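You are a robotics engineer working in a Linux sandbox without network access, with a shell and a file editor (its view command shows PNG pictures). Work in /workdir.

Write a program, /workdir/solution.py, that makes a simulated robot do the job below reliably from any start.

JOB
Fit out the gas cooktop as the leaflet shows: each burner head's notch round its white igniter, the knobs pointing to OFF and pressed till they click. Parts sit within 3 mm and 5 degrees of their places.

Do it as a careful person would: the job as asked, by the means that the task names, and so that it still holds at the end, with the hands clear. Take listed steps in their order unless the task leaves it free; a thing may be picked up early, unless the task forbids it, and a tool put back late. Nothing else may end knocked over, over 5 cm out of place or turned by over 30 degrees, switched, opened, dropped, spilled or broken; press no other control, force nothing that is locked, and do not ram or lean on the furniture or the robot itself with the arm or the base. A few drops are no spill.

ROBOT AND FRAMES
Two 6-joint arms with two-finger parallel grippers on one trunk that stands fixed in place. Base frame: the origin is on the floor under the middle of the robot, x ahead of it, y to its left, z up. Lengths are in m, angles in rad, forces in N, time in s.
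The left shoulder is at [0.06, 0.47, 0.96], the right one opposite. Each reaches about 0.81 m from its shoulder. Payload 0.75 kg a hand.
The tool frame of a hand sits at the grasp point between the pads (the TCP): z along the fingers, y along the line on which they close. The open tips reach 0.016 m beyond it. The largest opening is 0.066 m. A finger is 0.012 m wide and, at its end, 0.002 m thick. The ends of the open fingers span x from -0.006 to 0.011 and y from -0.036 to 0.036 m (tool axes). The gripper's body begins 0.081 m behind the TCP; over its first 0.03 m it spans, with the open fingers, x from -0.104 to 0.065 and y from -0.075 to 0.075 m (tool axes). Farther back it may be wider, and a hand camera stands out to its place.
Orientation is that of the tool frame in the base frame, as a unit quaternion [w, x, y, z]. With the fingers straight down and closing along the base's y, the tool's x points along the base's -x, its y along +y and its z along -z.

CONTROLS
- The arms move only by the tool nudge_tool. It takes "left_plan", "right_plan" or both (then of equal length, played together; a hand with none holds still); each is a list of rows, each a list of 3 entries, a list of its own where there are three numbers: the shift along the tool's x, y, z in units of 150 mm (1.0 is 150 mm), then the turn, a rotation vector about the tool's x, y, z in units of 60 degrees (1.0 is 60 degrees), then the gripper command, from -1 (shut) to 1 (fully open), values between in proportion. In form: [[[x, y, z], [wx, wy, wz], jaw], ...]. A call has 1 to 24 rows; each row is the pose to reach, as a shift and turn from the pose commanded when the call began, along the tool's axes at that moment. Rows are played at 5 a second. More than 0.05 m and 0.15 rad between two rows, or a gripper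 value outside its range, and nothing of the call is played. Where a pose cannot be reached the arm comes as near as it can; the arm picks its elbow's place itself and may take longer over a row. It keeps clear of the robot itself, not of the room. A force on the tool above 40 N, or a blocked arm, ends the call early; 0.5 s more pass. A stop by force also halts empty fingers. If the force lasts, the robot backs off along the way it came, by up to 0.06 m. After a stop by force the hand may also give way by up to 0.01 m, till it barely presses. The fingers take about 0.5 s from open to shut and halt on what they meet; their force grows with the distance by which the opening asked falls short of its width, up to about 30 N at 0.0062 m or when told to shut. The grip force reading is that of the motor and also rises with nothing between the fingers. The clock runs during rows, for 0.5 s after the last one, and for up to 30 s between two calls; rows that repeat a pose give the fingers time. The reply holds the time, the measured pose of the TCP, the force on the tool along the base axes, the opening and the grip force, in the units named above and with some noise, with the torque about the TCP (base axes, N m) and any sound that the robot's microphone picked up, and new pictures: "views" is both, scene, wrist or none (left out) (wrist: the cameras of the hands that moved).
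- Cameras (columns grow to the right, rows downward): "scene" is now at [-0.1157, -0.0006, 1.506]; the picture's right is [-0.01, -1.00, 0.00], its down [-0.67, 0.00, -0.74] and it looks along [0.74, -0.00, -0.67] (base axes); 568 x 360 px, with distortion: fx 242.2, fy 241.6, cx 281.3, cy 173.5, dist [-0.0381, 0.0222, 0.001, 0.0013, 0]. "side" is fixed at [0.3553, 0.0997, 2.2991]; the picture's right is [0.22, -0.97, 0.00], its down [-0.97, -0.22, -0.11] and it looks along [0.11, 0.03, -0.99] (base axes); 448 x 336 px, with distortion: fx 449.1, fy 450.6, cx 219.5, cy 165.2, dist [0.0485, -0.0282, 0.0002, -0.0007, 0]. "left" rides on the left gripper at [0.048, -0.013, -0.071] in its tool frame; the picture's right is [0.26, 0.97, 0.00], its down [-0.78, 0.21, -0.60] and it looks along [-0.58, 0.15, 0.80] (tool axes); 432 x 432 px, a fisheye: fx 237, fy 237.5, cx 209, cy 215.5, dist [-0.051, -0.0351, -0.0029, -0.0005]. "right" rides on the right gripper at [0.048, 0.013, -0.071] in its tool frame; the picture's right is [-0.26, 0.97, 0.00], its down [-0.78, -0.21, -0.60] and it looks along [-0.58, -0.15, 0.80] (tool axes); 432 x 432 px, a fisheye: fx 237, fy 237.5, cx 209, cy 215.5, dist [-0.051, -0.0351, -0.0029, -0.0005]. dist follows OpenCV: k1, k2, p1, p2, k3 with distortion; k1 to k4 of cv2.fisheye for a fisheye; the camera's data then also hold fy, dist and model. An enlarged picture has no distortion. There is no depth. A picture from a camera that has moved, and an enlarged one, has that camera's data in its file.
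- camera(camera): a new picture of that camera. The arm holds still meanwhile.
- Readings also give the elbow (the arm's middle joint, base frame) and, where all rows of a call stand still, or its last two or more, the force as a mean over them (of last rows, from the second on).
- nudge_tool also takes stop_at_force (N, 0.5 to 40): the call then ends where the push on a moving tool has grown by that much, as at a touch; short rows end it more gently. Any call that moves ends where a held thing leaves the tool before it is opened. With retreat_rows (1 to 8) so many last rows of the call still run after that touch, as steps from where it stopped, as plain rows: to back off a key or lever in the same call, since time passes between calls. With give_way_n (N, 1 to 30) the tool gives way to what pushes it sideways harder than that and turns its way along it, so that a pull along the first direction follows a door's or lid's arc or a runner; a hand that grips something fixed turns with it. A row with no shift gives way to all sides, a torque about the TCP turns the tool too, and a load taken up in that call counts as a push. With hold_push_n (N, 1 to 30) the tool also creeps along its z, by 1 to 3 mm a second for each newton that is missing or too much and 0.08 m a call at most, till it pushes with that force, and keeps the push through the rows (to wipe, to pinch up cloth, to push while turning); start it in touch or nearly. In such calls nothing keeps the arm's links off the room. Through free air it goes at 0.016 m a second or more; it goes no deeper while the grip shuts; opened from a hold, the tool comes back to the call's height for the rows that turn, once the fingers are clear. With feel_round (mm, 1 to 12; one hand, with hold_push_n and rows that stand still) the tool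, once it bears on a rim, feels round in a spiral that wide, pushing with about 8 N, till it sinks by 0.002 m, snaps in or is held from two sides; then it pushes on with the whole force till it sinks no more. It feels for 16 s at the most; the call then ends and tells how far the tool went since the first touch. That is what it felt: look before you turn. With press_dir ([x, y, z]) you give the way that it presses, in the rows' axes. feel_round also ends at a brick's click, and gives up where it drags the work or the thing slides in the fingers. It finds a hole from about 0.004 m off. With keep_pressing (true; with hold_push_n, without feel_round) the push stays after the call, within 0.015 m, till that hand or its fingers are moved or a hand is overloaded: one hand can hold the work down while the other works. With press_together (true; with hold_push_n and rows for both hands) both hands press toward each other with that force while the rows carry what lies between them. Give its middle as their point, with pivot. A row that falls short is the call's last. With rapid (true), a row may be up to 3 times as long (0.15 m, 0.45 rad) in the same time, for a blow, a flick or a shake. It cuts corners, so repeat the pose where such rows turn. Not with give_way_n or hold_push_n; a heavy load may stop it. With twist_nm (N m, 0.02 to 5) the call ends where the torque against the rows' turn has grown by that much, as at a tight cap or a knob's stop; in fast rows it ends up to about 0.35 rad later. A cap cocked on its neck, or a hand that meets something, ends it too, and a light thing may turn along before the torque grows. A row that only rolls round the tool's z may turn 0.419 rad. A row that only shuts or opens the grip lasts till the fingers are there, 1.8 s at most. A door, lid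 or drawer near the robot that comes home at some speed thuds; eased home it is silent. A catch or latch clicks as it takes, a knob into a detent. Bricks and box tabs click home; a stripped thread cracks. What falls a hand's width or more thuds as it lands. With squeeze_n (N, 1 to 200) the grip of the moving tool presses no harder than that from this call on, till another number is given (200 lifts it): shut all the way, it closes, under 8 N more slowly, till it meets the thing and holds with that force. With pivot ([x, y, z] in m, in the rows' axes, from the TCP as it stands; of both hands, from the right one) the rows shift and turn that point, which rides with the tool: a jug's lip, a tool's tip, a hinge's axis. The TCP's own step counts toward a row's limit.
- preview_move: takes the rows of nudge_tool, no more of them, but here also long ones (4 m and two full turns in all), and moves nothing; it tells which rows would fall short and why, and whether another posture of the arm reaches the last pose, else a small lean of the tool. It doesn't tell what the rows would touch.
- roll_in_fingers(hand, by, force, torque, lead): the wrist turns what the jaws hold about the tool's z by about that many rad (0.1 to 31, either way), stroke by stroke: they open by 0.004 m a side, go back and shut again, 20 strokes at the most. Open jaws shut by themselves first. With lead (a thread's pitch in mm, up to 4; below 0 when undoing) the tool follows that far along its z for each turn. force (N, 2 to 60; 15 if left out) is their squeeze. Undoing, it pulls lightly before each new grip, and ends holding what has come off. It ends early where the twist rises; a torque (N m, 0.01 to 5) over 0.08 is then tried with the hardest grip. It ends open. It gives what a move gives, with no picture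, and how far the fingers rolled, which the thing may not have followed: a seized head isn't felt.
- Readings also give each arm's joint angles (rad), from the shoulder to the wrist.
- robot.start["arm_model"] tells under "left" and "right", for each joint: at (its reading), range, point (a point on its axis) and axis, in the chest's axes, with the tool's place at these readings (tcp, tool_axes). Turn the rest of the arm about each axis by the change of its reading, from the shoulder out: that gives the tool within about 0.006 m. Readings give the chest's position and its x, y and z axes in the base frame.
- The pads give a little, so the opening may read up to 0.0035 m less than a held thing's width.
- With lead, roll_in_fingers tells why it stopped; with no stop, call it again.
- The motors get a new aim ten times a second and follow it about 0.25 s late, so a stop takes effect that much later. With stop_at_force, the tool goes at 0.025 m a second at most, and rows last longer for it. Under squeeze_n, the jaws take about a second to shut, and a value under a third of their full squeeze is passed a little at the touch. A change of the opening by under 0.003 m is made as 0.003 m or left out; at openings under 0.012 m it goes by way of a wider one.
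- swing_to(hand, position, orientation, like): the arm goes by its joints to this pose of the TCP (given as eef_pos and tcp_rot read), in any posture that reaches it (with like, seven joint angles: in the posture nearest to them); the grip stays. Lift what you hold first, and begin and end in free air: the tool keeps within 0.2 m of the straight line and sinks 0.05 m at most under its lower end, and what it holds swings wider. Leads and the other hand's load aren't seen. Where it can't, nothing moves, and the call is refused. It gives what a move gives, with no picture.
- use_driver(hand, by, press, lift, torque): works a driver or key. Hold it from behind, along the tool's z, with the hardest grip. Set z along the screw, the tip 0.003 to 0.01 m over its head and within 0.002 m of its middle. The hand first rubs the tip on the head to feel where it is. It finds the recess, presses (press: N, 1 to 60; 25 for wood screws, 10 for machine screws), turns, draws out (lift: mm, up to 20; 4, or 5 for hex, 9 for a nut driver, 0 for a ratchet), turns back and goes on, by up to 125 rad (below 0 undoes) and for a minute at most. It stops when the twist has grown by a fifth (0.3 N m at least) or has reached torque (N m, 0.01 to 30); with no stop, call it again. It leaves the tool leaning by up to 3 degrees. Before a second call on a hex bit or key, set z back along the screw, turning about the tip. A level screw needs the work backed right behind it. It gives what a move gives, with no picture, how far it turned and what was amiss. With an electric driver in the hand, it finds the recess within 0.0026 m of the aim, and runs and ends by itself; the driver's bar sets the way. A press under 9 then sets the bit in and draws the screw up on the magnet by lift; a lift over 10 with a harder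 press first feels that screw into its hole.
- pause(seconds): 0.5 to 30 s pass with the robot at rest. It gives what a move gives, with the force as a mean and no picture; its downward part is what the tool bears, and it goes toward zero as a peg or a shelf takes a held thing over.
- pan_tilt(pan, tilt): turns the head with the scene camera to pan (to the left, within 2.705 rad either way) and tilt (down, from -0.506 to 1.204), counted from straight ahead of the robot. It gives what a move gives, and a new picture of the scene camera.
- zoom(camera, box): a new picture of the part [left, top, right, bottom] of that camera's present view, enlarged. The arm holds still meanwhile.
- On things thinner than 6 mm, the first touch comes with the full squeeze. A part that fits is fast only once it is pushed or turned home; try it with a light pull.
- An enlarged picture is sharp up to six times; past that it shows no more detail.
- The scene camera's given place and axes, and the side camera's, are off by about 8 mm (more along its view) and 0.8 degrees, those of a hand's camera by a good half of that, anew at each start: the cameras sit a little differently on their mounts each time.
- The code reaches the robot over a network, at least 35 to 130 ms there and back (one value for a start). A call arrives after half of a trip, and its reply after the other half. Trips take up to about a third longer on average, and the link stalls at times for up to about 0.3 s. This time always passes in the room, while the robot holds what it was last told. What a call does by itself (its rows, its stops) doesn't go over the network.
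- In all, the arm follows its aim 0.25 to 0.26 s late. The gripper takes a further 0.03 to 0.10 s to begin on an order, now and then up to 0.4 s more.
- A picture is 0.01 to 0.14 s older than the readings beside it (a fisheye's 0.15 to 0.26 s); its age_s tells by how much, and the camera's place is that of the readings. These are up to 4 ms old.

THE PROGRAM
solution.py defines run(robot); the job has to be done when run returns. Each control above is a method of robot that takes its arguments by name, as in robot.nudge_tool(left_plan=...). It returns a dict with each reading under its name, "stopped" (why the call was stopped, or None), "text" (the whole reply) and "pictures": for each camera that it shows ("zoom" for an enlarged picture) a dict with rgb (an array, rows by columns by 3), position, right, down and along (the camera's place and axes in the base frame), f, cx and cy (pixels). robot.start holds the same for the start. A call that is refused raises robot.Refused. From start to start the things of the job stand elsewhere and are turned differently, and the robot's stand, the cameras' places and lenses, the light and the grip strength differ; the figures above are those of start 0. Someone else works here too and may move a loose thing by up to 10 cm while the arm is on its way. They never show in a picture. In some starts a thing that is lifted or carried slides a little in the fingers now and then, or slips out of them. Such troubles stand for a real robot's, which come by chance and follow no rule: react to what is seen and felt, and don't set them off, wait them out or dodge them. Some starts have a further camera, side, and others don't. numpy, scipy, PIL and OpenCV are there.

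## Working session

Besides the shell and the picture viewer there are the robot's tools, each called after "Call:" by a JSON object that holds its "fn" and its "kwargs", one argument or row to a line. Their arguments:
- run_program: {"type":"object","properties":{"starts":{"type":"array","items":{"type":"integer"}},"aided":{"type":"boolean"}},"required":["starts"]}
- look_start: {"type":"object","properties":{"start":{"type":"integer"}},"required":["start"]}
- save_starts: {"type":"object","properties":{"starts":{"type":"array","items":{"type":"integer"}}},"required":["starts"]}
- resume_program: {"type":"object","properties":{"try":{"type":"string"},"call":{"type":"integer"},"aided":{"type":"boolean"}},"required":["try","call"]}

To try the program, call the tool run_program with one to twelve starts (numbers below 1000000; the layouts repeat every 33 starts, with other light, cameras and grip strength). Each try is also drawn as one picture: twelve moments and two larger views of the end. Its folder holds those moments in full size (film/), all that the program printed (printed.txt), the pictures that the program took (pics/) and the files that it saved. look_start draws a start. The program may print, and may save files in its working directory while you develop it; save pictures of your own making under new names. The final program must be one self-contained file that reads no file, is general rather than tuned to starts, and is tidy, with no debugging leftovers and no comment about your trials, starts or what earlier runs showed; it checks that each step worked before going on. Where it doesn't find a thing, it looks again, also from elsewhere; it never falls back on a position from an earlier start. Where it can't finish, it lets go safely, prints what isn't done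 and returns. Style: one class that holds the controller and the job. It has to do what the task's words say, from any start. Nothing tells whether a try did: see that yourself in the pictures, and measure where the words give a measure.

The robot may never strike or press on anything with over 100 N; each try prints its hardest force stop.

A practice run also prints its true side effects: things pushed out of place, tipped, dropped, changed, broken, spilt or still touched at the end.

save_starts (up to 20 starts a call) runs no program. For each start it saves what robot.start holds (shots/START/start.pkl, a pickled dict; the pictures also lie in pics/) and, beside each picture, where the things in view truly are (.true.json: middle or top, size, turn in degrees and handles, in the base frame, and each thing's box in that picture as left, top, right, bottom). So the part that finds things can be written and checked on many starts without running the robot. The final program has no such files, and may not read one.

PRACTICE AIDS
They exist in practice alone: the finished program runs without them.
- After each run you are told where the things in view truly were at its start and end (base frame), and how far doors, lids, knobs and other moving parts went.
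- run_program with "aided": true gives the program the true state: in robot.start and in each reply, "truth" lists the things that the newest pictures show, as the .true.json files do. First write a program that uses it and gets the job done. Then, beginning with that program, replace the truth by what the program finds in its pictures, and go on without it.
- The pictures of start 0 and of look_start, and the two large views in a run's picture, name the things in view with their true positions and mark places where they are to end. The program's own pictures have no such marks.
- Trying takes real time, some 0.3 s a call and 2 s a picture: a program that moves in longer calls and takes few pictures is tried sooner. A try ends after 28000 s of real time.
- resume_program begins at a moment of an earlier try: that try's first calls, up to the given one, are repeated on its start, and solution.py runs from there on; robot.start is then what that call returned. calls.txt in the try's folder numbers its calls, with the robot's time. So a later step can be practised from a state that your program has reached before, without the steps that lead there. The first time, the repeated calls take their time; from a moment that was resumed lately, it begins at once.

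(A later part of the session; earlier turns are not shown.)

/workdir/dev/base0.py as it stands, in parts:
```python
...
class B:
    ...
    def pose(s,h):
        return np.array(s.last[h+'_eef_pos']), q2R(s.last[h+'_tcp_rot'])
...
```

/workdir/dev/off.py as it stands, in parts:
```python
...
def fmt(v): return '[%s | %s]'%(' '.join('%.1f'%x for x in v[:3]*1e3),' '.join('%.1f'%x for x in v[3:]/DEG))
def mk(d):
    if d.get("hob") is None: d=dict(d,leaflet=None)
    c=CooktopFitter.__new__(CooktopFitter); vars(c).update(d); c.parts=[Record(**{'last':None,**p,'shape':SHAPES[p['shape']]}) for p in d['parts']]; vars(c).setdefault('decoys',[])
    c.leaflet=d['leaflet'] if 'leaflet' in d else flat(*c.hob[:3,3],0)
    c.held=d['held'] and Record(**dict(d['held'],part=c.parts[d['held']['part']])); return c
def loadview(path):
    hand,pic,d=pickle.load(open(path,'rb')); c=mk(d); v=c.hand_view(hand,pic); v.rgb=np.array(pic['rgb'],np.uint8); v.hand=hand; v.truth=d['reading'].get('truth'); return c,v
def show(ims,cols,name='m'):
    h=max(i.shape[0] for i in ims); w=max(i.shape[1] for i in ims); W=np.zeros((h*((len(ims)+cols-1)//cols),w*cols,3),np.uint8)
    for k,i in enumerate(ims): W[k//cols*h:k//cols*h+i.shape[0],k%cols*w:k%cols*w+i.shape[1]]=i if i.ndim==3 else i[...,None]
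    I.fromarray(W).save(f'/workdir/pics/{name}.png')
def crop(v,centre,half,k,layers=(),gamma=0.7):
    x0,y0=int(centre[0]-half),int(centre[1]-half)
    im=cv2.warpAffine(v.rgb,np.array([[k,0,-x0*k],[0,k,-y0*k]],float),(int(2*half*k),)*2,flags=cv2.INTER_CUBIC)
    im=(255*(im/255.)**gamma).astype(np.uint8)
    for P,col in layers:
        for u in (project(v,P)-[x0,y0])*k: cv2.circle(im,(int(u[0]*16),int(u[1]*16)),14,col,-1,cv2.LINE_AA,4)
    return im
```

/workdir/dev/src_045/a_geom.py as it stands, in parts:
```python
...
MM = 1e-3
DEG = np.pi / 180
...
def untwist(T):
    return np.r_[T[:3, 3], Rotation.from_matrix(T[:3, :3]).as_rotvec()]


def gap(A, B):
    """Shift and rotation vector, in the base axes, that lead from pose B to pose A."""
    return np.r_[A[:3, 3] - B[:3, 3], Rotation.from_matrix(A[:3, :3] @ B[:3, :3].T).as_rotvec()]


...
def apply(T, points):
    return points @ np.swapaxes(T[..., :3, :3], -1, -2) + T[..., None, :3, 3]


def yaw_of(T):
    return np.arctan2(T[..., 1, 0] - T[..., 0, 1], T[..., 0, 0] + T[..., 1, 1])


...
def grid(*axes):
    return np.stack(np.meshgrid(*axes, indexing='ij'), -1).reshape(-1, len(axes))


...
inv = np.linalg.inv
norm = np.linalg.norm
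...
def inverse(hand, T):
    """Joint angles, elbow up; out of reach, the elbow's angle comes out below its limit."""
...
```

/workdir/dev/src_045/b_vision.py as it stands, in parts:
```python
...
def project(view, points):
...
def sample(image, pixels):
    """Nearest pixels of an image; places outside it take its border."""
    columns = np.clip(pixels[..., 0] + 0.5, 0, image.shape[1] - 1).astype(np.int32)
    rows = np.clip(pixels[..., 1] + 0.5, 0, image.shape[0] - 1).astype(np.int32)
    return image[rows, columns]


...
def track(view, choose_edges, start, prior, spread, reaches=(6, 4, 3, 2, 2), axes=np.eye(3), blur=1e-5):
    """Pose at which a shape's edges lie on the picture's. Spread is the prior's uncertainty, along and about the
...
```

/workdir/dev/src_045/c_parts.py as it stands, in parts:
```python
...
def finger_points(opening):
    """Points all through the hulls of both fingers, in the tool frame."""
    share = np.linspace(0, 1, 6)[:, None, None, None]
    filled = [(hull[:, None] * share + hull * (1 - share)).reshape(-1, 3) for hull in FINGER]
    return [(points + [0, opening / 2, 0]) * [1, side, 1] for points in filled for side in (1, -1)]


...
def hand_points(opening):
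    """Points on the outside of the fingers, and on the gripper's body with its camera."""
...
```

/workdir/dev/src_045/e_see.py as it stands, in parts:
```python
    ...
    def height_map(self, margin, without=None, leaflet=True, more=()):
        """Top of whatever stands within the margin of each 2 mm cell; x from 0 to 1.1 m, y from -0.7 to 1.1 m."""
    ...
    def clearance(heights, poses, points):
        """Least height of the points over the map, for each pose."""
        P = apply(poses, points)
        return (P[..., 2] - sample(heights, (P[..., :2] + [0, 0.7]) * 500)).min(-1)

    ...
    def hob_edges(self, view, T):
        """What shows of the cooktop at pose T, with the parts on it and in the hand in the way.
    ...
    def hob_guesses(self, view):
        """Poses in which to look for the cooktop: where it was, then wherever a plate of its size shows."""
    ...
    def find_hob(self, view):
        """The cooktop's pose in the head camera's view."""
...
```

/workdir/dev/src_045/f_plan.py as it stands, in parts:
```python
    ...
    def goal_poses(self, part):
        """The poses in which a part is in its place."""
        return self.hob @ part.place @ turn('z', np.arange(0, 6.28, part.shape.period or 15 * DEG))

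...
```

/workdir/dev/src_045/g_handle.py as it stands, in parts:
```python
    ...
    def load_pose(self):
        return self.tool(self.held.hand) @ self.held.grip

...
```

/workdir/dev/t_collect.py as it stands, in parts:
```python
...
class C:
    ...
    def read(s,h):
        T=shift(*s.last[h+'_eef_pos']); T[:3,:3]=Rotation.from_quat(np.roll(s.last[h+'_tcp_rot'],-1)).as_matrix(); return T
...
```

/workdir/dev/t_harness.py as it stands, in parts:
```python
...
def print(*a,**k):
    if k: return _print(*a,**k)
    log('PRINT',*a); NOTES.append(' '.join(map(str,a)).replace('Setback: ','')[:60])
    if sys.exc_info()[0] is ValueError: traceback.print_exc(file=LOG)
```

```bash
cd /workdir; cat > /tmp/v1.py <<'E'
import sys
exec(open('/workdir/dev/off.py').read())
d=sys.argv[1]; ims=[np.array(I.open(f'/workdir/runs/{d}/fit_{int(n):04d}.png').convert('RGB')) for n in sys.argv[2:]]
show(ims,min(len(ims),3))
E
ls runs/045_start54 | grep fit_0[5-7] | tr '\n' ' '; timeout 60 python3 /tmp/v1.py 045_start54 544 559 577 647 649 659; awk '/MARK 647/,/MARK 705/' runs/045_start54/log.txt | cut -c1-220 | head -70
```

```text
fit_0501.png fit_0504.png fit_0510.png fit_0522.png fit_0524.png fit_0526.png fit_0528.png fit_0531.png fit_0537.png fit_0539.png fit_0544.png fit_0557.png fit_0559.png fit_0574.png fit_0577.png fit_0592.png fit_0594.png fit_0609.png fit_0611.png fit_0626.png fit_0632.png fit_0649.png fit_0661.png fit_0663.png fit_0670.png fit_0673.png fit_0675.png fit_0694.png fit_0696.png fit_0708.png fit_0710.png fit_0722.png fit_0724.png === MARK 647  t 1059.8 cpu 75
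PLAN 8 bezel left lean 24 cost 8.1 seat [639.8 150.3 801.6] [630.9 150.9 786.6]
649  part bezel [-5.9 0.9 -5.4 | 0.0 0.1 -0.0] sup 0.40 45
PRINT Setback: the bezel is not where it was
656 FOUND bezel False [(np.float64(0.58), 471, 660, 741), (np.float64(0.56), 463, 669, 741), (np.float64(0.56), 442, 542, 741), (np.float64(0.54), 449, 533, 741)] TRUE [([0.594, 0.225, 0.79], 0), ([0.632, 0.141, 0.795], 
656 SURVEY [-0.6 -1.6 0.0 | 0.0 0.0 0.0] missing ['bezel']
=== MARK 656 over t 1069.4 cpu 80
659 FOUND bezel (array([597.8, 231.6, 791.6]), 0) [(np.float64(1.12), 598, 232, 792), (np.float64(0.71), 575, 71, 826), (np.float64(0.52), 592, 84, 839), (np.float64(0.51), 556, 61, 834)] TRUE [([0.594, 0.225, 0.79], 0),
=== MARK 659  t 1081.3 cpu 81
PLAN 8 bezel left lean 30 cost 10.7 seat [597.8 231.6 791.6] [630.3 149.4 786.6]
661  part bezel [0.5 1.8 -3.2 | 0.1 -0.0 -0.0] sup 0.87 79
662    miss [-1.5 -1.  -1.5] F [-7.5, 2.1, 3.6]
663  part bezel [0.3 -0.6 -1.6 | -0.0 -0.1 -0.0] sup 0.85 75
664    miss [-1.9  0.6 -0.2] F [-13.6, 4.2, 4.0]
665    miss [-0.4  1.9 -0.3] F [-6.4, 2.2, 5.0]
666    miss [ 2.  -1.1  1.4] F [1.6, 0.3, 4.0]
667    miss [ 1.5 -0.1 -0.5] F [-3.4, 1.0, 3.9]
670  held [-0.1 -0.0 -0.8 | 0.1 -0.4 -0.3] sup 0.86 83 tilt 0.1 op 0.0472
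670 LIFTED grip vs plan [0.2 -0.0 -1.3 | -0.2 -0.1 -0.6]
673  held [0.6 -0.0 -0.5 | -0.1 0.5 0.1] sup 0.86 83 tilt 0.5 op 0.0472
PRINT Setback: the cooktop is not where it was
675  held [0.1 -0.0 -0.2 | -0.0 0.2 0.1] sup 0.86 84 tilt 0.7 op 0.0472
679    miss [ 1.7 -0.6  3.1] F [-3.7, -0.3, 3.4]
680  lower [1.7 -0.6 15.1 | 0.1 -0.3 0.0] -> [0.7 -1.4 1.4 | -0.2 -0.2 -0.2] F [-9.1, 0.2, 8.7]
681  relax [-9.1, 0.2, 8.7] -> [-3.9, -0.2, -1.3] [-0.5 -0.2 0.3 | -0.1 0.2 -0.0]
691 SURVEY [-0.0 0.0 0.0 | 0.0 0.0 -0.0] missing []
=== MARK 691 over t 1130.0 cpu 85
694  hob [-0.6 -0.3 0.7 | -0.0 -0.1 0.1] sup 0.67 54
694  part grate [-1.4 -0.7 -1.1 | 0.1 -0.1 0.0] sup 0.75 100
694 INSPECT grate ok [-0.2 1.5 -1.1 | -0.2 -0.1 0.0] TRUE (1.2 0.1 -0.5 tilt 0 yaw 0)
696  hob [0.8 0.5 0.1 | -0.1 -0.0 0.0] sup 0.57 132
696  part grate [-1.0 -0.8 -0.8 | -0.1 -0.0 -0.0] sup 0.77 107
696 INSPECT grate ok [0.4 -1.2 -0.8 | -0.0 -0.1 -0.0] TRUE (0.8 1.1 -0.5 tilt 0 yaw 0)
PRINT Setback: the cooktop is not where it was
705 SURVEY [0.1 0.3 0.0 | 0.0 0.0 -0.1] missing []
=== MARK 705 over t 1153.8 cpu 89Traceback (most recent call last):
  File "/tmp/v1.py", line 3, in <module>
    d=sys.argv[1]; ims=[np.array(I.open(f'/workdir/runs/{d}/fit_{int(n):04d}.png').convert('RGB')) for n in sys.argv[2:]]
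                                 ~~~~~~^^^^^^^^^^^^^^^^^^^^^^^^^^^^^^^^^^^^^^^^^^^
    fp = builtins.open(filename, "rb")
FileNotFoundError: [Errno 2] No such file or directory: '/workdir/runs/045_start54/fit_0647.png'
```

View /workdir/runs/045_start54/film.png

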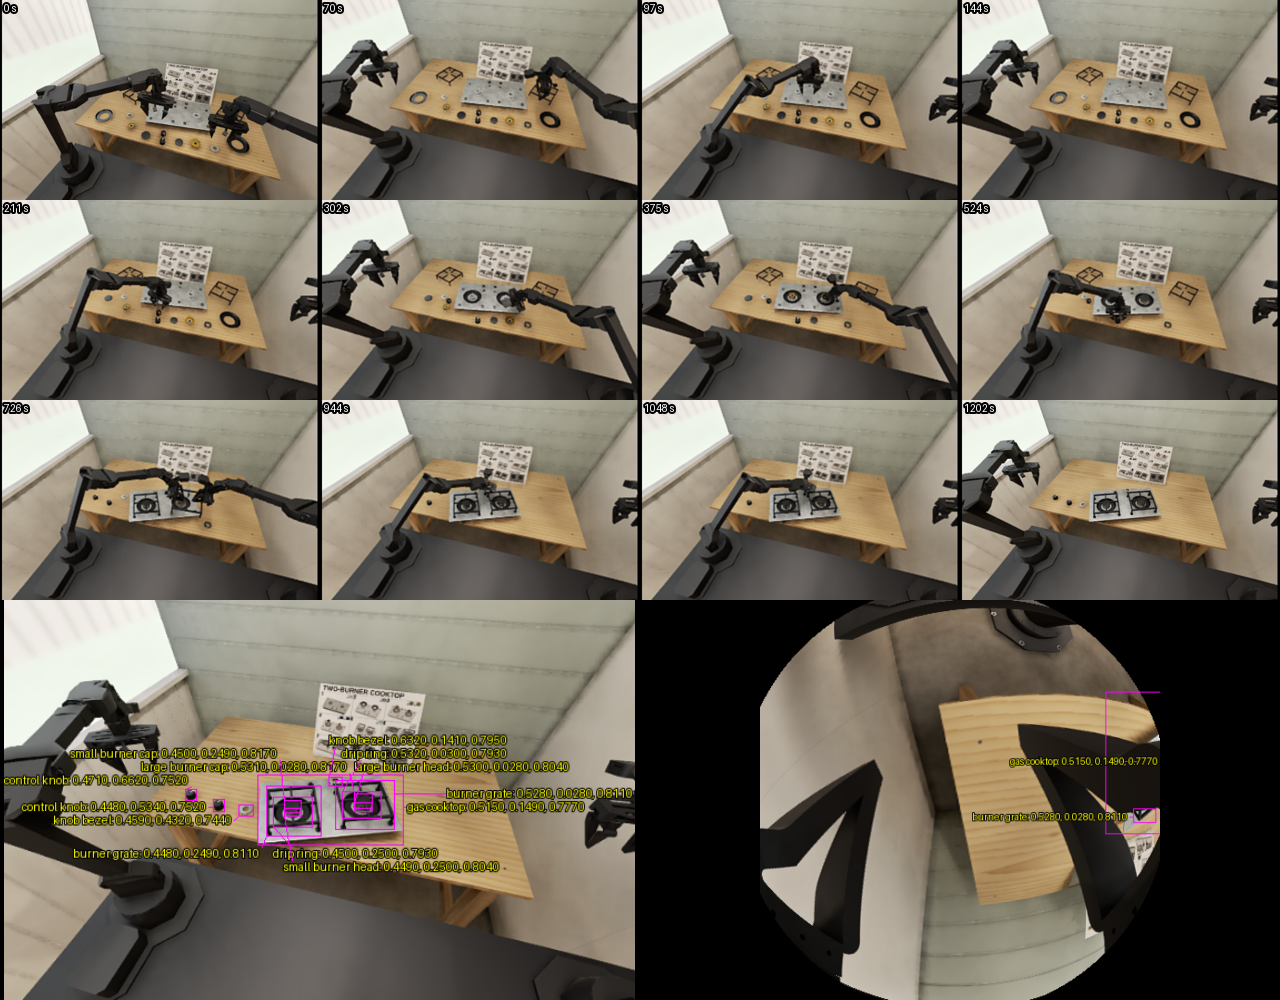

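```bash
cd /workdir; cat > /tmp/v2.py <<'E'
exec(open('/workdir/dev/off.py').read())
ims=[]
for n in (544,559,577,649):
    c,v=loadview(f'/workdir/runs/045_start54/view_{n}.pkl'); ims.append(v.rgb)
    if c.held:
        part=c.held.part; goal=min(c.goal_poses(part),key=lambda T:norm(gap(T,c.load_pose())))
        T=goal@inv(c.held.grip); print(n,'tool axes x',T[:3,0],'y',T[:3,1],'z',T[:3,2],'pos',T[:3,3], 'q',inverse('left',T))
        f,b=hand_points(0.047)
        H=c.height_map(0.0,part); H10=c.height_map(0.01,part)
        print('  sparse',c.clearance(H10,T,b),c.clearance(H,T,f))
        for nm,P in (('body',grid(np.arange(-104,21,4),np.arange(-75,76,5),[-81,-111])),('body50',grid(np.arange(-104,21,4),np.arange(-50,51,5),[-81,-111])),('fing',np.vstack(finger_points(0.047))*1e3)):
            W=apply(T,P*MM); cl=W[:,2]-sample(H,(W[:,:2]+[0,.7])*500); i=np.argmin(cl); print('  ',nm,cl[i],P[i],W[i])
show(ims,2)
E
timeout 100 python3 /tmp/v2.py; ls runs/045_start54/film
```

```text
544 tool axes x [-0.89  0.13 -0.43] y [ 0.15  0.99 -0.01] z [ 0.42 -0.07 -0.9 ] pos [0.63 0.15 0.8 ] q [-0.56  1.01  0.84  0.21  0.89 -0.51]
  sparse 0.0130698796135309 -0.008193571935336208
   body 0.03694475087972704 [ 20 -25 -81] [0.57 0.13 0.87]
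   body50 0.03694475087972704 [ 20 -25 -81] [0.57 0.13 0.87]
   fing -0.009621013866117023 [ 17. -45. -28.] [0.6  0.11 0.82]
559 tool axes x [-0.8   0.1  -0.59] y [ 0.14  0.99 -0.02] z [ 0.59 -0.1  -0.8 ] pos [0.63 0.15 0.8 ] q [-0.58  0.91  1.13  0.47  0.56 -0.78]
  sparse -0.006126194445141286 -0.0017044457053795314
   body 0.024806202389616727 [ 20 -30 -81] [0.56 0.13 0.86]
   body50 0.024806202389616727 [ 20 -30 -81] [0.56 0.13 0.86]
   fing -0.015744186289534556 [ 17. -45. -28.] [0.59 0.11 0.82]
577 tool axes x [-0.78  0.1  -0.62] y [ 0.14  0.99 -0.02] z [ 0.61 -0.1  -0.78] pos [0.63 0.15 0.8 ] q [-0.59  0.9   1.16  0.54  0.52 -0.85]
  sparse -0.008828702983505021 -0.0010552100376512996
   body 0.023049548648840346 [ 20 -30 -81] [0.56 0.13 0.86]
   body50 0.023049548648840346 [ 20 -30 -81] [0.56 0.13 0.86]
   fing -0.016422164878300283 [ 17. -45. -28.] [0.59 0.11 0.82]
00_0s.png
01_70s.png
02_97s.png
03_144s.png
04_211s.png
05_302s.png
06_375s.png
07_524s.png
08_726s.png
09_944s.png
10_1048s.png
11_1202s.png
```

View /workdir/pics/m.png

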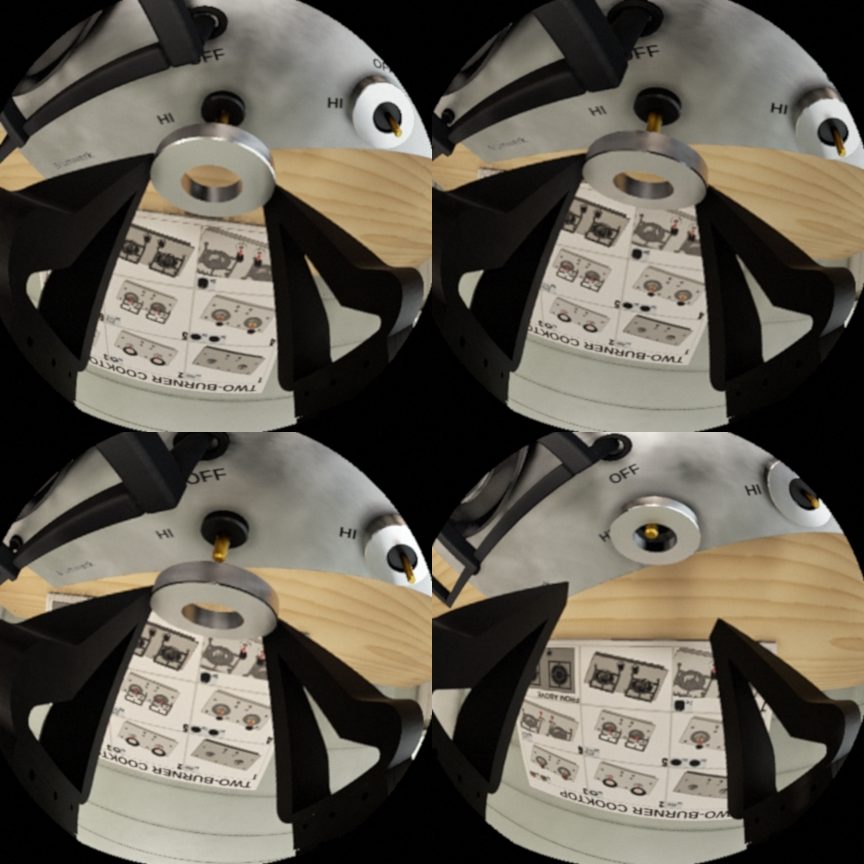

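```bash
cd /workdir; cat runs/045_start70/printed.txt | tail -3; grep -E "PLAN|PRINT|STOP|SURVEY|FOUND|INSPECT|INSERT|END" runs/045_start70/log.txt | cut -c1-260 | tail -42
```

```text
['the drip ring is not where it was', 'stopped in row 20 (left hand): the held thing left the tool;', 'the large burner cap is not where it was', 'the large burner cap is out of reach', 'the large burner cap is not where it was', 'the large burner cap is not to be seen', 'the large burner cap is not where it was', 'the large burner cap is not where it was', 'Not fitted: large burner cap, grate, grate, bezel, bezel, kn']
175 FOUND knob (array([312. , 168. , 738.6]), 0) [(np.float64(1.49), 312, 168, 739), (np.float64(1.48), 330, 125, 739), (np.float64(0.87), 315, 522, 739), (np.float64(0.83), 630, -168, 739)] TRUE [([0.329, 0.518, 0.744], 0), ([0.417, -0.117, 0.744], 0), ([0.32
175 SURVEY [-10.0 -0.6 0.0 | 0.0 0.0 -1.1] missing []
178 INSPECT large burner head ok [-1.0 0.5 0.4 | -0.0 -0.0 -0.3] TRUE (0.1 -0.5 0.0 tilt 0 yaw 0)
180 INSPECT small burner cap ok [-0.1 -0.7 0.1 | -0.0 -0.1 0.0] TRUE (0.7 1.5 -0.0 tilt 0 yaw 0)
PLAN 4 large burner cap left lean 17 cost 3.0 seat [420.7 205.9 738.5] [553.5  78.  808.5]
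PLAN 4 large burner cap left lean 17 cost 4.4 seat [432.3 203.1 738.1] [553.5  78.  808.5]
PRINT Setback: the large burner cap is not where it was
193 FOUND large burner cap (array([419.1, 205.6, 738.5]), 0) [(np.float64(1.24), 419, 206, 738), (np.float64(0.67), 326, 137, 739), (np.float64(0.66), 392, -110, 739), (np.float64(0.61), 315, 530, 739)] TRUE [([0.436, 0.199, 0.747], 0)]
193 FOUND knob (array([328.5, 124.8, 738.5]), 0) [(np.float64(1.49), 311, 168, 739), (np.float64(1.49), 329, 125, 739), (np.float64(0.82), 740, 262, 739), (np.float64(0.78), 748, -213, 739)] TRUE [([0.329, 0.518, 0.744], 0), ([0.417, -0.117, 0.744], 0), ([0.32
193 SURVEY [-11.9 -0.8 0.0 | 0.0 0.0 -1.4] missing []
PLAN 4 large burner cap left lean 17 cost 4.3 seat [419.1 205.6 738.5] [538.8  77.9 808.5]
PLAN 4 large burner cap left lean 18 cost inf seat [432.2 203.1 738.1] [538.8  77.9 808.5]
198 FOUND large burner cap (array([537.8, 300. , 821. ]), 0) [(np.float64(0.97), 538, 300, 821), (np.float64(0.95), 527, 101, 814), (np.float64(0.76), 433, 203, 739), (np.float64(0.69), 535, 115, 812)] TRUE [([0.436, 0.199, 0.747], 0)]
PRINT Setback: the large burner cap is out of reach
205 SURVEY [-1.1 -0.3 0.0 | 0.0 0.0 -0.1] missing []
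PLAN 4 large burner cap left lean 17 cost 2.2 seat [537.8 300.  821. ] [537.5  77.7 808.5]
PRINT Setback: the large burner cap is not where it was
214 FOUND large burner cap (array([417.8, 205.3, 738.4]), 0) [(np.float64(1.21), 418, 205, 738), (np.float64(0.79), 739, 664, 739), (np.float64(0.73), 734, -229, 739), (np.float64(0.68), 313, 156, 739)] TRUE [([0.436, 0.199, 0.747], 0)]
214 SURVEY [-0.4 -0.1 0.0 | 0.0 0.0 -0.0] missing []
PLAN 4 large burner cap left lean 17 cost 4.3 seat [417.8 205.3 738.4] [537.1  77.6 808.5]
PLAN 4 large burner cap left lean 18 cost inf seat [432.3 203.3 738. ] [537.1  77.6 808.5]
219 FOUND large burner cap False [(np.float64(0.78), 538, 300, 821), (np.float64(0.69), 523, 105, 813), (np.float64(0.67), 505, 306, 820), (np.float64(0.65), 518, 296, 821)] TRUE [([0.436, 0.199, 0.747], 0)]
221 FOUND large burner cap False [(np.float64(0.68), 522, 323, 821), (np.float64(0.61), 560, 290, 818), (np.float64(0.58), 536, 339, 822), (np.float64(0.58), 554, 309, 822)] TRUE [([0.436, 0.199, 0.747], 0)]
223 FOUND large burner cap False [(np.float64(0.63), 563, 109, 814), (np.float64(0.59), 521, 77, 814), (np.float64(0.59), 524, 100, 814), (np.float64(0.58), 544, 64, 815)] TRUE [([0.436, 0.199, 0.747], 0)]
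225 FOUND large burner cap False [(np.float64(0.72), 763, 437, 739), (np.float64(0.5), 606, 420, 785), (np.float64(0.38), 608, 570, 781), (np.float64(0.38), 652, 422, 784)] TRUE [([0.436, 0.199, 0.747], 0)]
228 FOUND large burner cap False [(np.float64(0.41), 592, -20, 784), (np.float64(0.38), 604, -19, 784), (np.float64(0.37), 559, -20, 785), (np.float64(0.36), 576, -21, 784)] TRUE [([0.436, 0.199, 0.747], 0)]
231 FOUND large burner cap False [(np.float64(0.62), 319, 527, 738), (np.float64(0.58), 462, 405, 787), (np.float64(0.53), 514, 408, 785), (np.float64(0.51), 451, 396, 788)] TRUE [([0.436, 0.199, 0.747], 0)]
233 FOUND large burner cap False [(np.float64(0.67), 431, 202, 738), (np.float64(0.67), 503, 312, 817), (np.float64(0.63), 510, 298, 817), (np.float64(0.57), 426, 219, 780)] TRUE [([0.436, 0.199, 0.747], 0)]
235 FOUND large burner cap False [(np.float64(0.69), 308, 159, 739), (np.float64(0.56), 506, 93, 813), (np.float64(0.55), 317, 177, 738), (np.float64(0.51), 505, 78, 814)] TRUE [([0.436, 0.199, 0.747], 0)]
239 FOUND large burner cap False [(np.float64(0.56), 471, 15, 789), (np.float64(0.53), 495, -6, 786), (np.float64(0.52), 473, 30, 788), (np.float64(0.46), 469, -7, 786)] TRUE [([0.436, 0.199, 0.747], 0)]
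PRINT Setback: the large burner cap is not to be seen
246 FOUND large burner cap (array([417.6, 205.3, 738.4]), 0) [(np.float64(1.25), 418, 205, 738), (np.float64(0.72), 311, 518, 739), (np.float64(0.61), 315, 157, 739), (np.float64(0.58), 734, -223, 739)] TRUE [([0.436, 0.199, 0.747], 0)]
246 FOUND grate (array([ 656. , -253.7,  738.5]), 0) [(np.float64(1.49), 659, 582, 738), (np.float64(1.48), 656, -254, 739), (np.float64(0.57), 643, 502, 739), (np.float64(0.56), 579, -220, 739)] TRUE [([0.67, 0.581, 0.765], 0), ([0.684, -0.255, 0.765], 0)]
246 SURVEY [-0.3 0.0 0.0 | 0.0 0.0 -0.0] missing []
PLAN 4 large burner cap left lean 17 cost 4.3 seat [417.6 205.3 738.4] [536.7  77.6 808.5]
PRINT Setback: the large burner cap is not where it was
256 FOUND large burner cap (array([417.5, 205.3, 738.4]), 0) [(np.float64(1.03), 418, 205, 738), (np.float64(0.7), 310, 518, 738), (np.float64(0.65), 312, 155, 739), (np.float64(0.57), 812, 448, 739)] TRUE [([0.436, 0.199, 0.747], 0)]
256 SURVEY [-0.0 -0.1 0.0 | 0.0 0.0 -0.0] missing []
PLAN 4 large burner cap left lean 17 cost 4.3 seat [417.5 205.3 738.4] [536.7  77.5 808.5]
PRINT Setback: the large burner cap is not where it was
PRINT Not fitted: large burner cap, grate, grate, bezel, bezel, knob, knob
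END ['(-0.9 -0.5 0.0 tilt 0 yaw 0)', '(0.9 -0.5 0.0 tilt 0 yaw 0)', '(0.1 -0.5 0.0 tilt 0 yaw 0)', '(1.0 0.5 0.0 tilt 0 yaw 0)', '(118.8 -127.1 -70.0 tilt 0 yaw 0)', '(0.7 1.5 -0.0 tilt 0 yaw 0)', '(-120.2 330.7 -46.5 tilt 0 yaw -23)', '(-120.8 -269.4 -46.5 ti
```

```bash
cd /workdir; grep -E "PLAN|PRINT|STOP|SURVEY|FOUND|INSPECT|INSERT|END" runs/045_start87/log.txt | cut -c1-220 | tail -36
```

```text
PLAN 8 bezel right lean 9 cost 11.6 put_down [ 440.2 -155.5  741.5] [420.  -60.  741.5]
PLAN 8 bezel left lean 30 cost 7.8 seat [420.  -60.  741.5] [626.  160.5 787.5]
535 INSERT bezel True [0.1 0.0 0.7 | 0.1 -0.2 0.1] TRUE (0.3 -0.0 0.0 tilt 0 yaw 0)
540 INSPECT bezel ok [0.6 0.5 -0.1 | -0.0 -0.0 -0.0] TRUE (0.3 -0.0 0.0 tilt 0 yaw 0)
PLAN 11 knob left lean 0 cost 1.9 seat [490.  580.  741.5] [583.  239.2 795.5]
557 INSERT knob False [-0.5 0.3 12.3 | 0.1 0.1 -0.1] TRUE (0.3 0.5 12.5 tilt 1 yaw -1)
571 INSERT knob True [-1.2 -0.6 0.5 | 0.1 0.3 -0.1] TRUE (-0.2 -0.4 0.5 tilt 1 yaw -1)
576 INSPECT knob ok [-0.1 -0.6 0.4 | -0.0 0.0 0.9] TRUE (-0.2 -0.4 0.5 tilt 0 yaw -1)
PLAN 10 knob left lean 24 cost 3.7 seat [450.  540.  741.5] [625.1 159.4 795.5]
600 INSERT knob True [-0.5 0.3 -0.0 | -0.3 0.1 -0.1] TRUE (-1.1 -0.4 0.5 tilt 2 yaw -2)
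605 INSPECT knob ok [-0.9 -0.3 1.0 | 0.0 -0.0 -0.7] TRUE (0.3 -0.0 0.5 tilt 0 yaw -2)
618 SURVEY [72.5 -6.0 0.0 | 0.0 0.0 -15.6] missing []
630 SURVEY [45.1 -14.9 0.0 | 0.0 0.0 -10.3] missing []
633 INSPECT grate ok [0.3 1.6 -0.9 | 0.1 0.2 -0.1] TRUE (1.1 -0.5 -0.5 tilt 0 yaw 0)
635 INSPECT grate ok [-0.5 1.2 -0.6 | -0.0 -0.0 0.0] TRUE (1.0 0.5 -0.5 tilt 0 yaw 0)
637 INSPECT knob BAD [-4.3 1.9 -0.9 | 0.8 -0.8 -0.3] TRUE (-0.4 -0.2 0.5 tilt 0 yaw -1)
639 INSPECT knob BAD [-2.6 1.7 -0.5 | 0.0 -0.0 -0.0] TRUE (-0.4 -0.2 0.5 tilt 0 yaw -1)
641 INSPECT knob ok [-1.6 0.3 -0.1 | -0.0 0.0 0.1] TRUE (-1.0 -0.2 0.5 tilt 0 yaw 0)
PLAN 10 knob left lean 18 cost inf seat [738.7  90.  795.1] [736.2  91.2 795.5]
643 FOUND knob (array([737.5,  90.6, 795.3]), 0) [(np.float64(1.05), 738, 91, 795), (np.float64(0.94), 714, 180, 815), (np.float64(0.81), 729, 92, 802), (np.float64(0.81), 834, 57, 742)] TRUE [([0.727, 0.17, 0.79], 0), (
PRINT Setback: the knob is out of reach
650 SURVEY [0.1 -0.1 0.0 | 0.0 0.0 0.1] missing []
PLAN 10 knob left lean 18 cost inf seat [737.5  90.6 795.3] [736.4  91.3 795.5]
653 FOUND knob (array([716.9, 176.1, 811.1]), 29) [(np.float64(0.99), 717, 176, 811), (np.float64(0.89), 737, 91, 796), (np.float64(0.83), 705, 105, 821), (np.float64(0.68), 647, 22, 836)] TRUE [([0.727, 0.17, 0.79], 0),
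PRINT Setback: the knob is out of reach
660 SURVEY [0.2 0.0 0.0 | 0.0 0.0 0.0] missing []
PLAN 10 knob left lean 18 cost inf seat [716.9 176.1 811.1] [736.6  91.4 795.5]
663 FOUND knob (array([702. , 192. , 825.1]), 26) [(np.float64(0.95), 702, 192, 825), (np.float64(0.69), 665, 281, 825), (np.float64(0.62), 665, 76, 824), (np.float64(0.57), 636, 217, 800)] TRUE [([0.727, 0.17, 0.79], 0)
PRINT Setback: the knob is out of reach
670 SURVEY [-0.0 -0.0 0.0 | 0.0 0.0 0.0] missing []
PLAN 10 knob left lean 18 cost inf seat [702.  192.  825.1] [736.6  91.4 795.5]
673 FOUND knob False [(np.float64(0.74), 688, 198, 833), (np.float64(0.71), 711, 188, 818), (np.float64(0.68), 661, 288, 824), (np.float64(0.55), 632, 213, 799)] TRUE [([0.727, 0.17, 0.79], 0), ([0.729, 0.08, 0.79], 0), 
675 FOUND knob (array([711.4, 189.7, 817. ]), 30) [(np.float64(0.82), 711, 190, 817), (np.float64(0.8), 626, 315, 827), (np.float64(0.7), 569, 229, 825), (np.float64(0.69), 560, 241, 836)] TRUE [([0.727, 0.17, 0.79], 0),
PRINT Setback: the knob is out of reach
PRINT Not fitted: knob
END ['(-1.9 -0.4 0.0 tilt 0 yaw 0)', '(1.0 0.5 0.0 tilt 0 yaw 0)', '(0.1 -0.5 0.0 tilt 0 yaw -1)', '(-0.0 0.5 0.0 tilt 0 yaw 0)', '(0.7 -0.1 -0.0 tilt 0 yaw 0)', '(-0.8 2.2 -0.0 tilt 0 yaw 0)', '(1.1 -0.5 -0.5 tilt 0 yaw
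```

View /workdir/runs/045_start70/film.png

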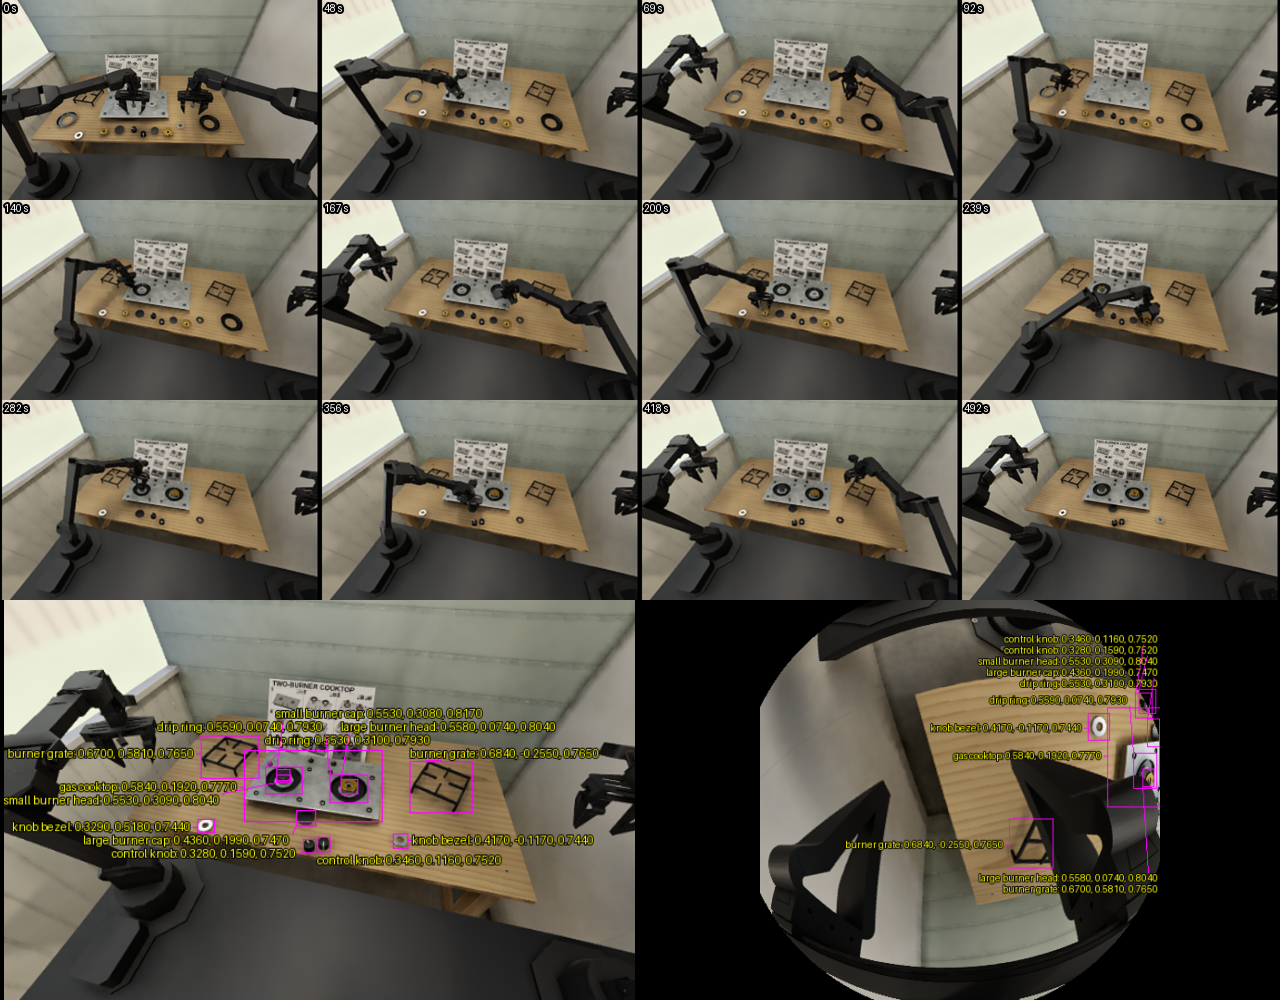

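```bash
cd /workdir; grep -E "PLAN|PRINT|STOP|SURVEY|FOUND|INSERT|END| hob " runs/045_start70/log.txt | cut -c1-200 | head -64; ls runs/045_start70 | grep scene_
```

```text
7 SURVEY False missing ['drip ring', 'grate']
PLAN 1 drip ring left lean 27 cost 1.6 seat [439.9 659.6 738.7] [547.3 313.2 784.5]
PRINT Setback: the drip ring is not where it was
41 FOUND drip ring (array([ 424.4, -312.6,  738.7]), 0) [(np.float64(1.06), 477, 726, 739), (np.float64(0.84), 424, -313, 739), (np.float64(0.67), 459, 709, 739), (np.float64(0.53), 407, -305, 738)] T
41 FOUND drip ring (array([477. , 726.1, 738.6]), 0) [(np.float64(1.06), 477, 726, 739), (np.float64(0.84), 424, -313, 739), (np.float64(0.67), 459, 709, 739), (np.float64(0.53), 407, -305, 738)] TRUE
41 FOUND grate (array([ 671.3, -259. ,  739.1]), 0) [(np.float64(1.47), 660, 582, 738), (np.float64(1.19), 671, -259, 739), (np.float64(0.6), 644, 503, 739), (np.float64(0.47), 593, -227, 739)] TRUE [
41 SURVEY [-6.3 -0.0 0.0 | 0.0 0.0 -0.7] missing []
PLAN 1 drip ring left lean 27 cost 1.7 seat [477.  726.1 738.6] [542.4 313.6 784.5]
51  hob [-6.3 -0.1 1.0 | 0.0 -0.1 0.8] sup 0.95 125
53  hob [0.2 0.2 -0.4 | -0.0 -0.1 -0.1] sup 0.98 136
56 INSERT drip ring True [0.3 2.5 1.0 | -0.0 -0.3 0.3] TRUE (-1.1 -0.5 0.0 tilt 0 yaw 0)
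61  hob [-0.4 -0.0 1.2 | 0.0 -0.0 0.1] sup 0.97 205
PLAN 0 drip ring right lean 27 cost 2.9 seat [ 424.4 -312.6  738.7] [554.5  77.3 784.5]
PLAN 0 drip ring right lean 27 cost 2.9 seat [ 435.5 -304.7  739.2] [554.5  77.3 784.5]
75  hob [1.1 0.1 0.3 | -0.0 -0.1 -0.1] sup 0.92 102
77  hob [0.3 -0.1 -0.5 | 0.0 -0.1 0.0] sup 0.95 105
82 INSERT drip ring True [-0.2 -0.9 0.3 | 0.2 0.2 -0.2] TRUE (-1.9 -0.4 0.0 tilt 0 yaw 0)
87  hob [-0.6 -0.2 0.1 | 0.0 -0.1 -0.0] sup 0.94 212
PLAN 3 small burner head left lean 0 cost 1.6 seat [347.1 374.9 738.6] [546.7 313.5 790.5]
PLAN 3 small burner head left lean 0 cost 1.5 seat [350.2 366.9 739.1] [546.7 313.5 790.5]
101  hob [-0.8 0.3 0.4 | -0.1 -0.1 0.1] sup 0.96 208
103  hob [0.1 0.2 -0.3 | -0.1 0.0 -0.0] sup 0.97 199
105 INSERT small burner head True [-0.0 0.2 0.3 | 0.0 -0.2 0.0] TRUE (-0.0 0.5 0.0 tilt 0 yaw 1)
110  hob [0.1 -0.1 0.4 | -0.1 -0.0 -0.1] sup 0.94 236
PLAN 2 large burner head left lean 24 cost 6.6 seat [350.1 -30.  738.7] [554.1  77.2 790.5]
125  hob [-1.3 -1.6 0.7 | -0.3 -0.1 -0.0] sup 0.95 118
127  hob [0.1 -0.0 0.0 | -0.3 -0.1 -0.0] sup 0.93 120
130 INSERT large burner head True [-0.2 0.1 -0.2 | 0.1 0.1 -0.1] TRUE (-0.9 -0.5 0.0 tilt 0 yaw 0)
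135  hob [-0.2 0.1 1.0 | -0.3 0.0 0.0] sup 0.97 179
PLAN 5 small burner cap left lean 9 cost 1.3 seat [364.4  54.7 738.7] [548.4 314.7 808.5]
147  hob [1.5 0.9 0.3 | -0.0 -0.1 -0.0] sup 0.99 67
149  hob [0.0 0.5 -0.1 | -0.1 -0.1 0.0] sup 0.97 58
153 INSERT small burner cap True [1.4 -1.1 2.4 | -0.2 -0.2 -0.1] TRUE (-1.3 1.5 2.0 tilt 1 yaw 0)
158  hob [-0.5 -0.4 0.2 | -0.1 -0.0 0.0] sup 0.97 103
PLAN 4 large burner cap left lean 17 cost 2.7 seat [365.8 281.8 738.4] [553.8  77.7 808.5]
167 STOP stopped in row 20 (left hand): the held thing left the tool; the commanded pose is now the measured one
PRINT Setback: stopped in row 20 (left hand): the held thing left the tool; the commanded pose is now the measured one
175 FOUND large burner cap (array([420.7, 205.9, 738.5]), 0) [(np.float64(1.24), 421, 206, 738), (np.float64(0.72), 742, -231, 739), (np.float64(0.69), 317, 157, 739), (np.float64(0.65), 394, -112, 73
175 FOUND bezel (array([ 397.3, -112.4,  738.7]), 0) [(np.float64(1.37), 319, 527, 739), (np.float64(1.17), 397, -112, 739), (np.float64(0.72), 336, 132, 739), (np.float64(0.67), 330, 119, 739)] TRUE 
175 FOUND knob (array([312. , 168. , 738.6]), 0) [(np.float64(1.49), 312, 168, 739), (np.float64(1.48), 330, 125, 739), (np.float64(0.87), 315, 522, 739), (np.float64(0.83), 630, -168, 739)] TRUE [([0
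175 SURVEY [-10.0 -0.6 0.0 | 0.0 0.0 -1.1] missing []
178  hob [-10.9 -0.6 0.1 | -0.2 -0.0 1.1] sup 0.97 219
180  hob [0.9 0.2 0.1 | -0.1 0.0 0.1] sup 0.98 158
PLAN 4 large burner cap left lean 17 cost 3.0 seat [420.7 205.9 738.5] [553.5  78.  808.5]
PLAN 4 large burner cap left lean 17 cost 4.4 seat [432.3 203.1 738.1] [553.5  78.  808.5]
PRINT Setback: the large burner cap is not where it was
193 FOUND large burner cap (array([419.1, 205.6, 738.5]), 0) [(np.float64(1.24), 419, 206, 738), (np.float64(0.67), 326, 137, 739), (np.float64(0.66), 392, -110, 739), (np.float64(0.61), 315, 530, 739
193 FOUND knob (array([328.5, 124.8, 738.5]), 0) [(np.float64(1.49), 311, 168, 739), (np.float64(1.49), 329, 125, 739), (np.float64(0.82), 740, 262, 739), (np.float64(0.78), 748, -213, 739)] TRUE [([0
193 SURVEY [-11.9 -0.8 0.0 | 0.0 0.0 -1.4] missing []
PLAN 4 large burner cap left lean 17 cost 4.3 seat [419.1 205.6 738.5] [538.8  77.9 808.5]
PLAN 4 large burner cap left lean 18 cost inf seat [432.2 203.1 738.1] [538.8  77.9 808.5]
198 FOUND large burner cap (array([537.8, 300. , 821. ]), 0) [(np.float64(0.97), 538, 300, 821), (np.float64(0.95), 527, 101, 814), (np.float64(0.76), 433, 203, 739), (np.float64(0.69), 535, 115, 812)
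PRINT Setback: the large burner cap is out of reach
205 SURVEY [-1.1 -0.3 0.0 | 0.0 0.0 -0.1] missing []
PLAN 4 large burner cap left lean 17 cost 2.2 seat [537.8 300.  821. ] [537.5  77.7 808.5]
PRINT Setback: the large burner cap is not where it was
214 FOUND large burner cap (array([417.8, 205.3, 738.4]), 0) [(np.float64(1.21), 418, 205, 738), (np.float64(0.79), 739, 664, 739), (np.float64(0.73), 734, -229, 739), (np.float64(0.68), 313, 156, 739
214 SURVEY [-0.4 -0.1 0.0 | 0.0 0.0 -0.0] missing []
PLAN 4 large burner cap left lean 17 cost 4.3 seat [417.8 205.3 738.4] [537.1  77.6 808.5]
PLAN 4 large burner cap left lean 18 cost inf seat [432.3 203.3 738. ] [537.1  77.6 808.5]
219 FOUND large burner cap False [(np.float64(0.78), 538, 300, 821), (np.float64(0.69), 523, 105, 813), (np.float64(0.67), 505, 306, 820), (np.float64(0.65), 518, 296, 821)] TRUE [([0.436, 0.199, 0.74
221 FOUND large burner cap False [(np.float64(0.68), 522, 323, 821), (np.float64(0.61), 560, 290, 818), (np.float64(0.58), 536, 339, 822), (np.float64(0.58), 554, 309, 822)] TRUE [([0.436, 0.199, 0.74
223 FOUND large burner cap False [(np.float64(0.63), 563, 109, 814), (np.float64(0.59), 521, 77, 814), (np.float64(0.59), 524, 100, 814), (np.float64(0.58), 544, 64, 815)] TRUE [([0.436, 0.199, 0.747]
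225 FOUND large burner cap False [(np.float64(0.72), 763, 437, 739), (np.float64(0.5), 606, 420, 785), (np.float64(0.38), 608, 570, 781), (np.float64(0.38), 652, 422, 784)] TRUE [([0.436, 0.199, 0.747
scene_175.pkl
scene_193.pkl
scene_205.pkl
scene_214.pkl
scene_246.pkl
scene_256.pkl
scene_266.pkl
scene_41.pkl
scene_7.pkl
```

```bash
cd /workdir; cat > /tmp/v3.py <<'E'
exec(open('/workdir/dev/off.py').read())
ims=[]
for n in (7,41,175,193,256):
    v,d=pickle.load(open(f'/workdir/runs/045_start70/scene_{n}.pkl','rb')); c=mk(d)
    raw=v.pose.copy(); print(n,'raw',raw[:3,3],raw[:3,2],'fix',fmt(untwist(c.scene_fix)), 'hob',None if c.hob is None else (c.hob[:3,3]*1e3,yaw_of(c.hob)/DEG))
    v.pose=c.scene_fix@v.pose
    for gi,g in enumerate(c.hob_guesses(v)):
        if gi>1: break
        for T in g:
            for spread in ([0.02]*3+[0.03]*3,[0.02, 0.02, 0.002, 0.004, 0.004, 0.03]):
                f=track(v,lambda T:c.hob_edges(v,T),T,T,spread,(4,4,3,2,2,2))
                if f.support>0.45: print('   ',gi,spread[2],'sup %.2f %d'%(f.support,f.count),fmt(untwist(inv(v.pose)@f.pose)), f.pose[:3,3]*1e3, f.pose[:3,2]/DEG,yaw_of(f.pose)/DEG)
    T=c.find_hob(v); v.rgb=np.clip(v.image,0,255).astype(np.uint8)
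    if n in (7,175): ims.append(crop(v,project(v,T[:3,3]),210,1.5,[(apply(T,c.hob_edges(v,T)[:,:3]),(0,255,0))],1))
show(ims,2)
E
timeout 200 python3 /tmp/v3.py
```

```text
7 raw [-0.12  0.02  1.5 ] [ 0.68  0.16 -0.72] fix [0.0 0.0 0.0 | 0.0 0.0 0.0] hob None
    0 0.02 sup 0.53 216 [3.5 -47.9 1023.9 | 93.2 112.4 -43.0] [608.04 187.55 799.93] [-1.24 -1.35 57.27] -177.0491839391798
41 raw [-0.12  0.02  1.5 ] [ 0.68  0.16 -0.72] fix [-51.2 4.6 2.6 | -1.3 1.3 -1.3] hob (array([578.63, 196.03, 784.54]), np.float64(-178.39892870662956))
    0 0.02 sup 0.97 396 [1.7 -46.7 1005.7 | 92.7 113.5 -45.1] [565.29 195.26 796.98] [ 0.15  1.33 57.28] -179.74530181485522
    0 0.002 sup 0.78 318 [2.4 -47.0 1016.1 | 93.0 113.1 -43.5] [572.52 196.   789.62] [-0.18  0.33 57.29] -179.02937116527914
    1 0.02 sup 0.97 394 [1.7 -46.7 1005.7 | 92.7 113.5 -45.1] [565.29 195.26 796.98] [ 0.15  1.33 57.28] -179.7456740699279
    1 0.002 sup 0.79 323 [2.3 -47.0 1015.8 | 93.0 113.2 -43.5] [572.3  196.03 789.85] [-0.16  0.36 57.29] -179.0770281250467
    1 0.02 sup 0.97 394 [1.7 -46.7 1005.7 | 92.7 113.5 -45.1] [565.29 195.26 796.98] [ 0.15  1.33 57.28] -179.74614587325195
    1 0.002 sup 0.79 322 [2.3 -47.0 1015.8 | 93.0 113.2 -43.5] [572.31 196.03 789.84] [-0.16  0.36 57.29] -179.07338047407816
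175 raw [-0.12  0.02  1.5 ] [ 0.68  0.16 -0.72] fix [-53.5 9.6 -2.1 | -1.0 1.4 -1.3] hob (array([579.05, 196.53, 784.54]), np.float64(-178.33127511188786))
    0 0.02 sup 0.97 394 [1.7 -46.7 1005.8 | 92.7 113.5 -45.0] [565.36 195.21 791.68] [ 0.29  0.96 57.29] -179.74658065230392
    0 0.002 sup 0.97 394 [1.7 -46.9 1011.1 | 92.9 113.5 -44.2] [569.04 195.94 787.85] [ 0.05  0.46 57.29] -179.47144394421738
193 raw [-0.12  0.02  1.5 ] [ 0.68  0.16 -0.72] fix [-52.8 16.0 -7.5 | -0.5 1.4 -1.3] hob (array([578.99, 196.36, 784.54]), np.float64(-178.26367352839262))
    0 0.002 sup 0.99 403 [1.7 -46.8 1008.3 | 92.8 113.5 -44.6] [567.06 195.57 786.6 ] [ 0.11  0.27 57.3 ] -179.6136783243464
256 raw [-0.12  0.02  1.5 ] [ 0.68  0.16 -0.72] fix [-49.3 23.0 -15.6 | -0.0 1.1 -1.3] hob (array([565.26, 195.23, 784.54]), np.float64(-179.74693195575136))
    0 0.02 sup 0.96 392 [1.7 -46.7 1005.6 | 92.7 113.5 -45.1] [565.23 195.15 784.57] [ 0.02  0.03 57.3 ] -179.7605675114069
    0 0.002 sup 0.96 392 [1.7 -46.7 1005.7 | 92.7 113.5 -45.1] [565.26 195.16 784.54] [ 0.01  0.02 57.3 ] -179.7562047049515
```

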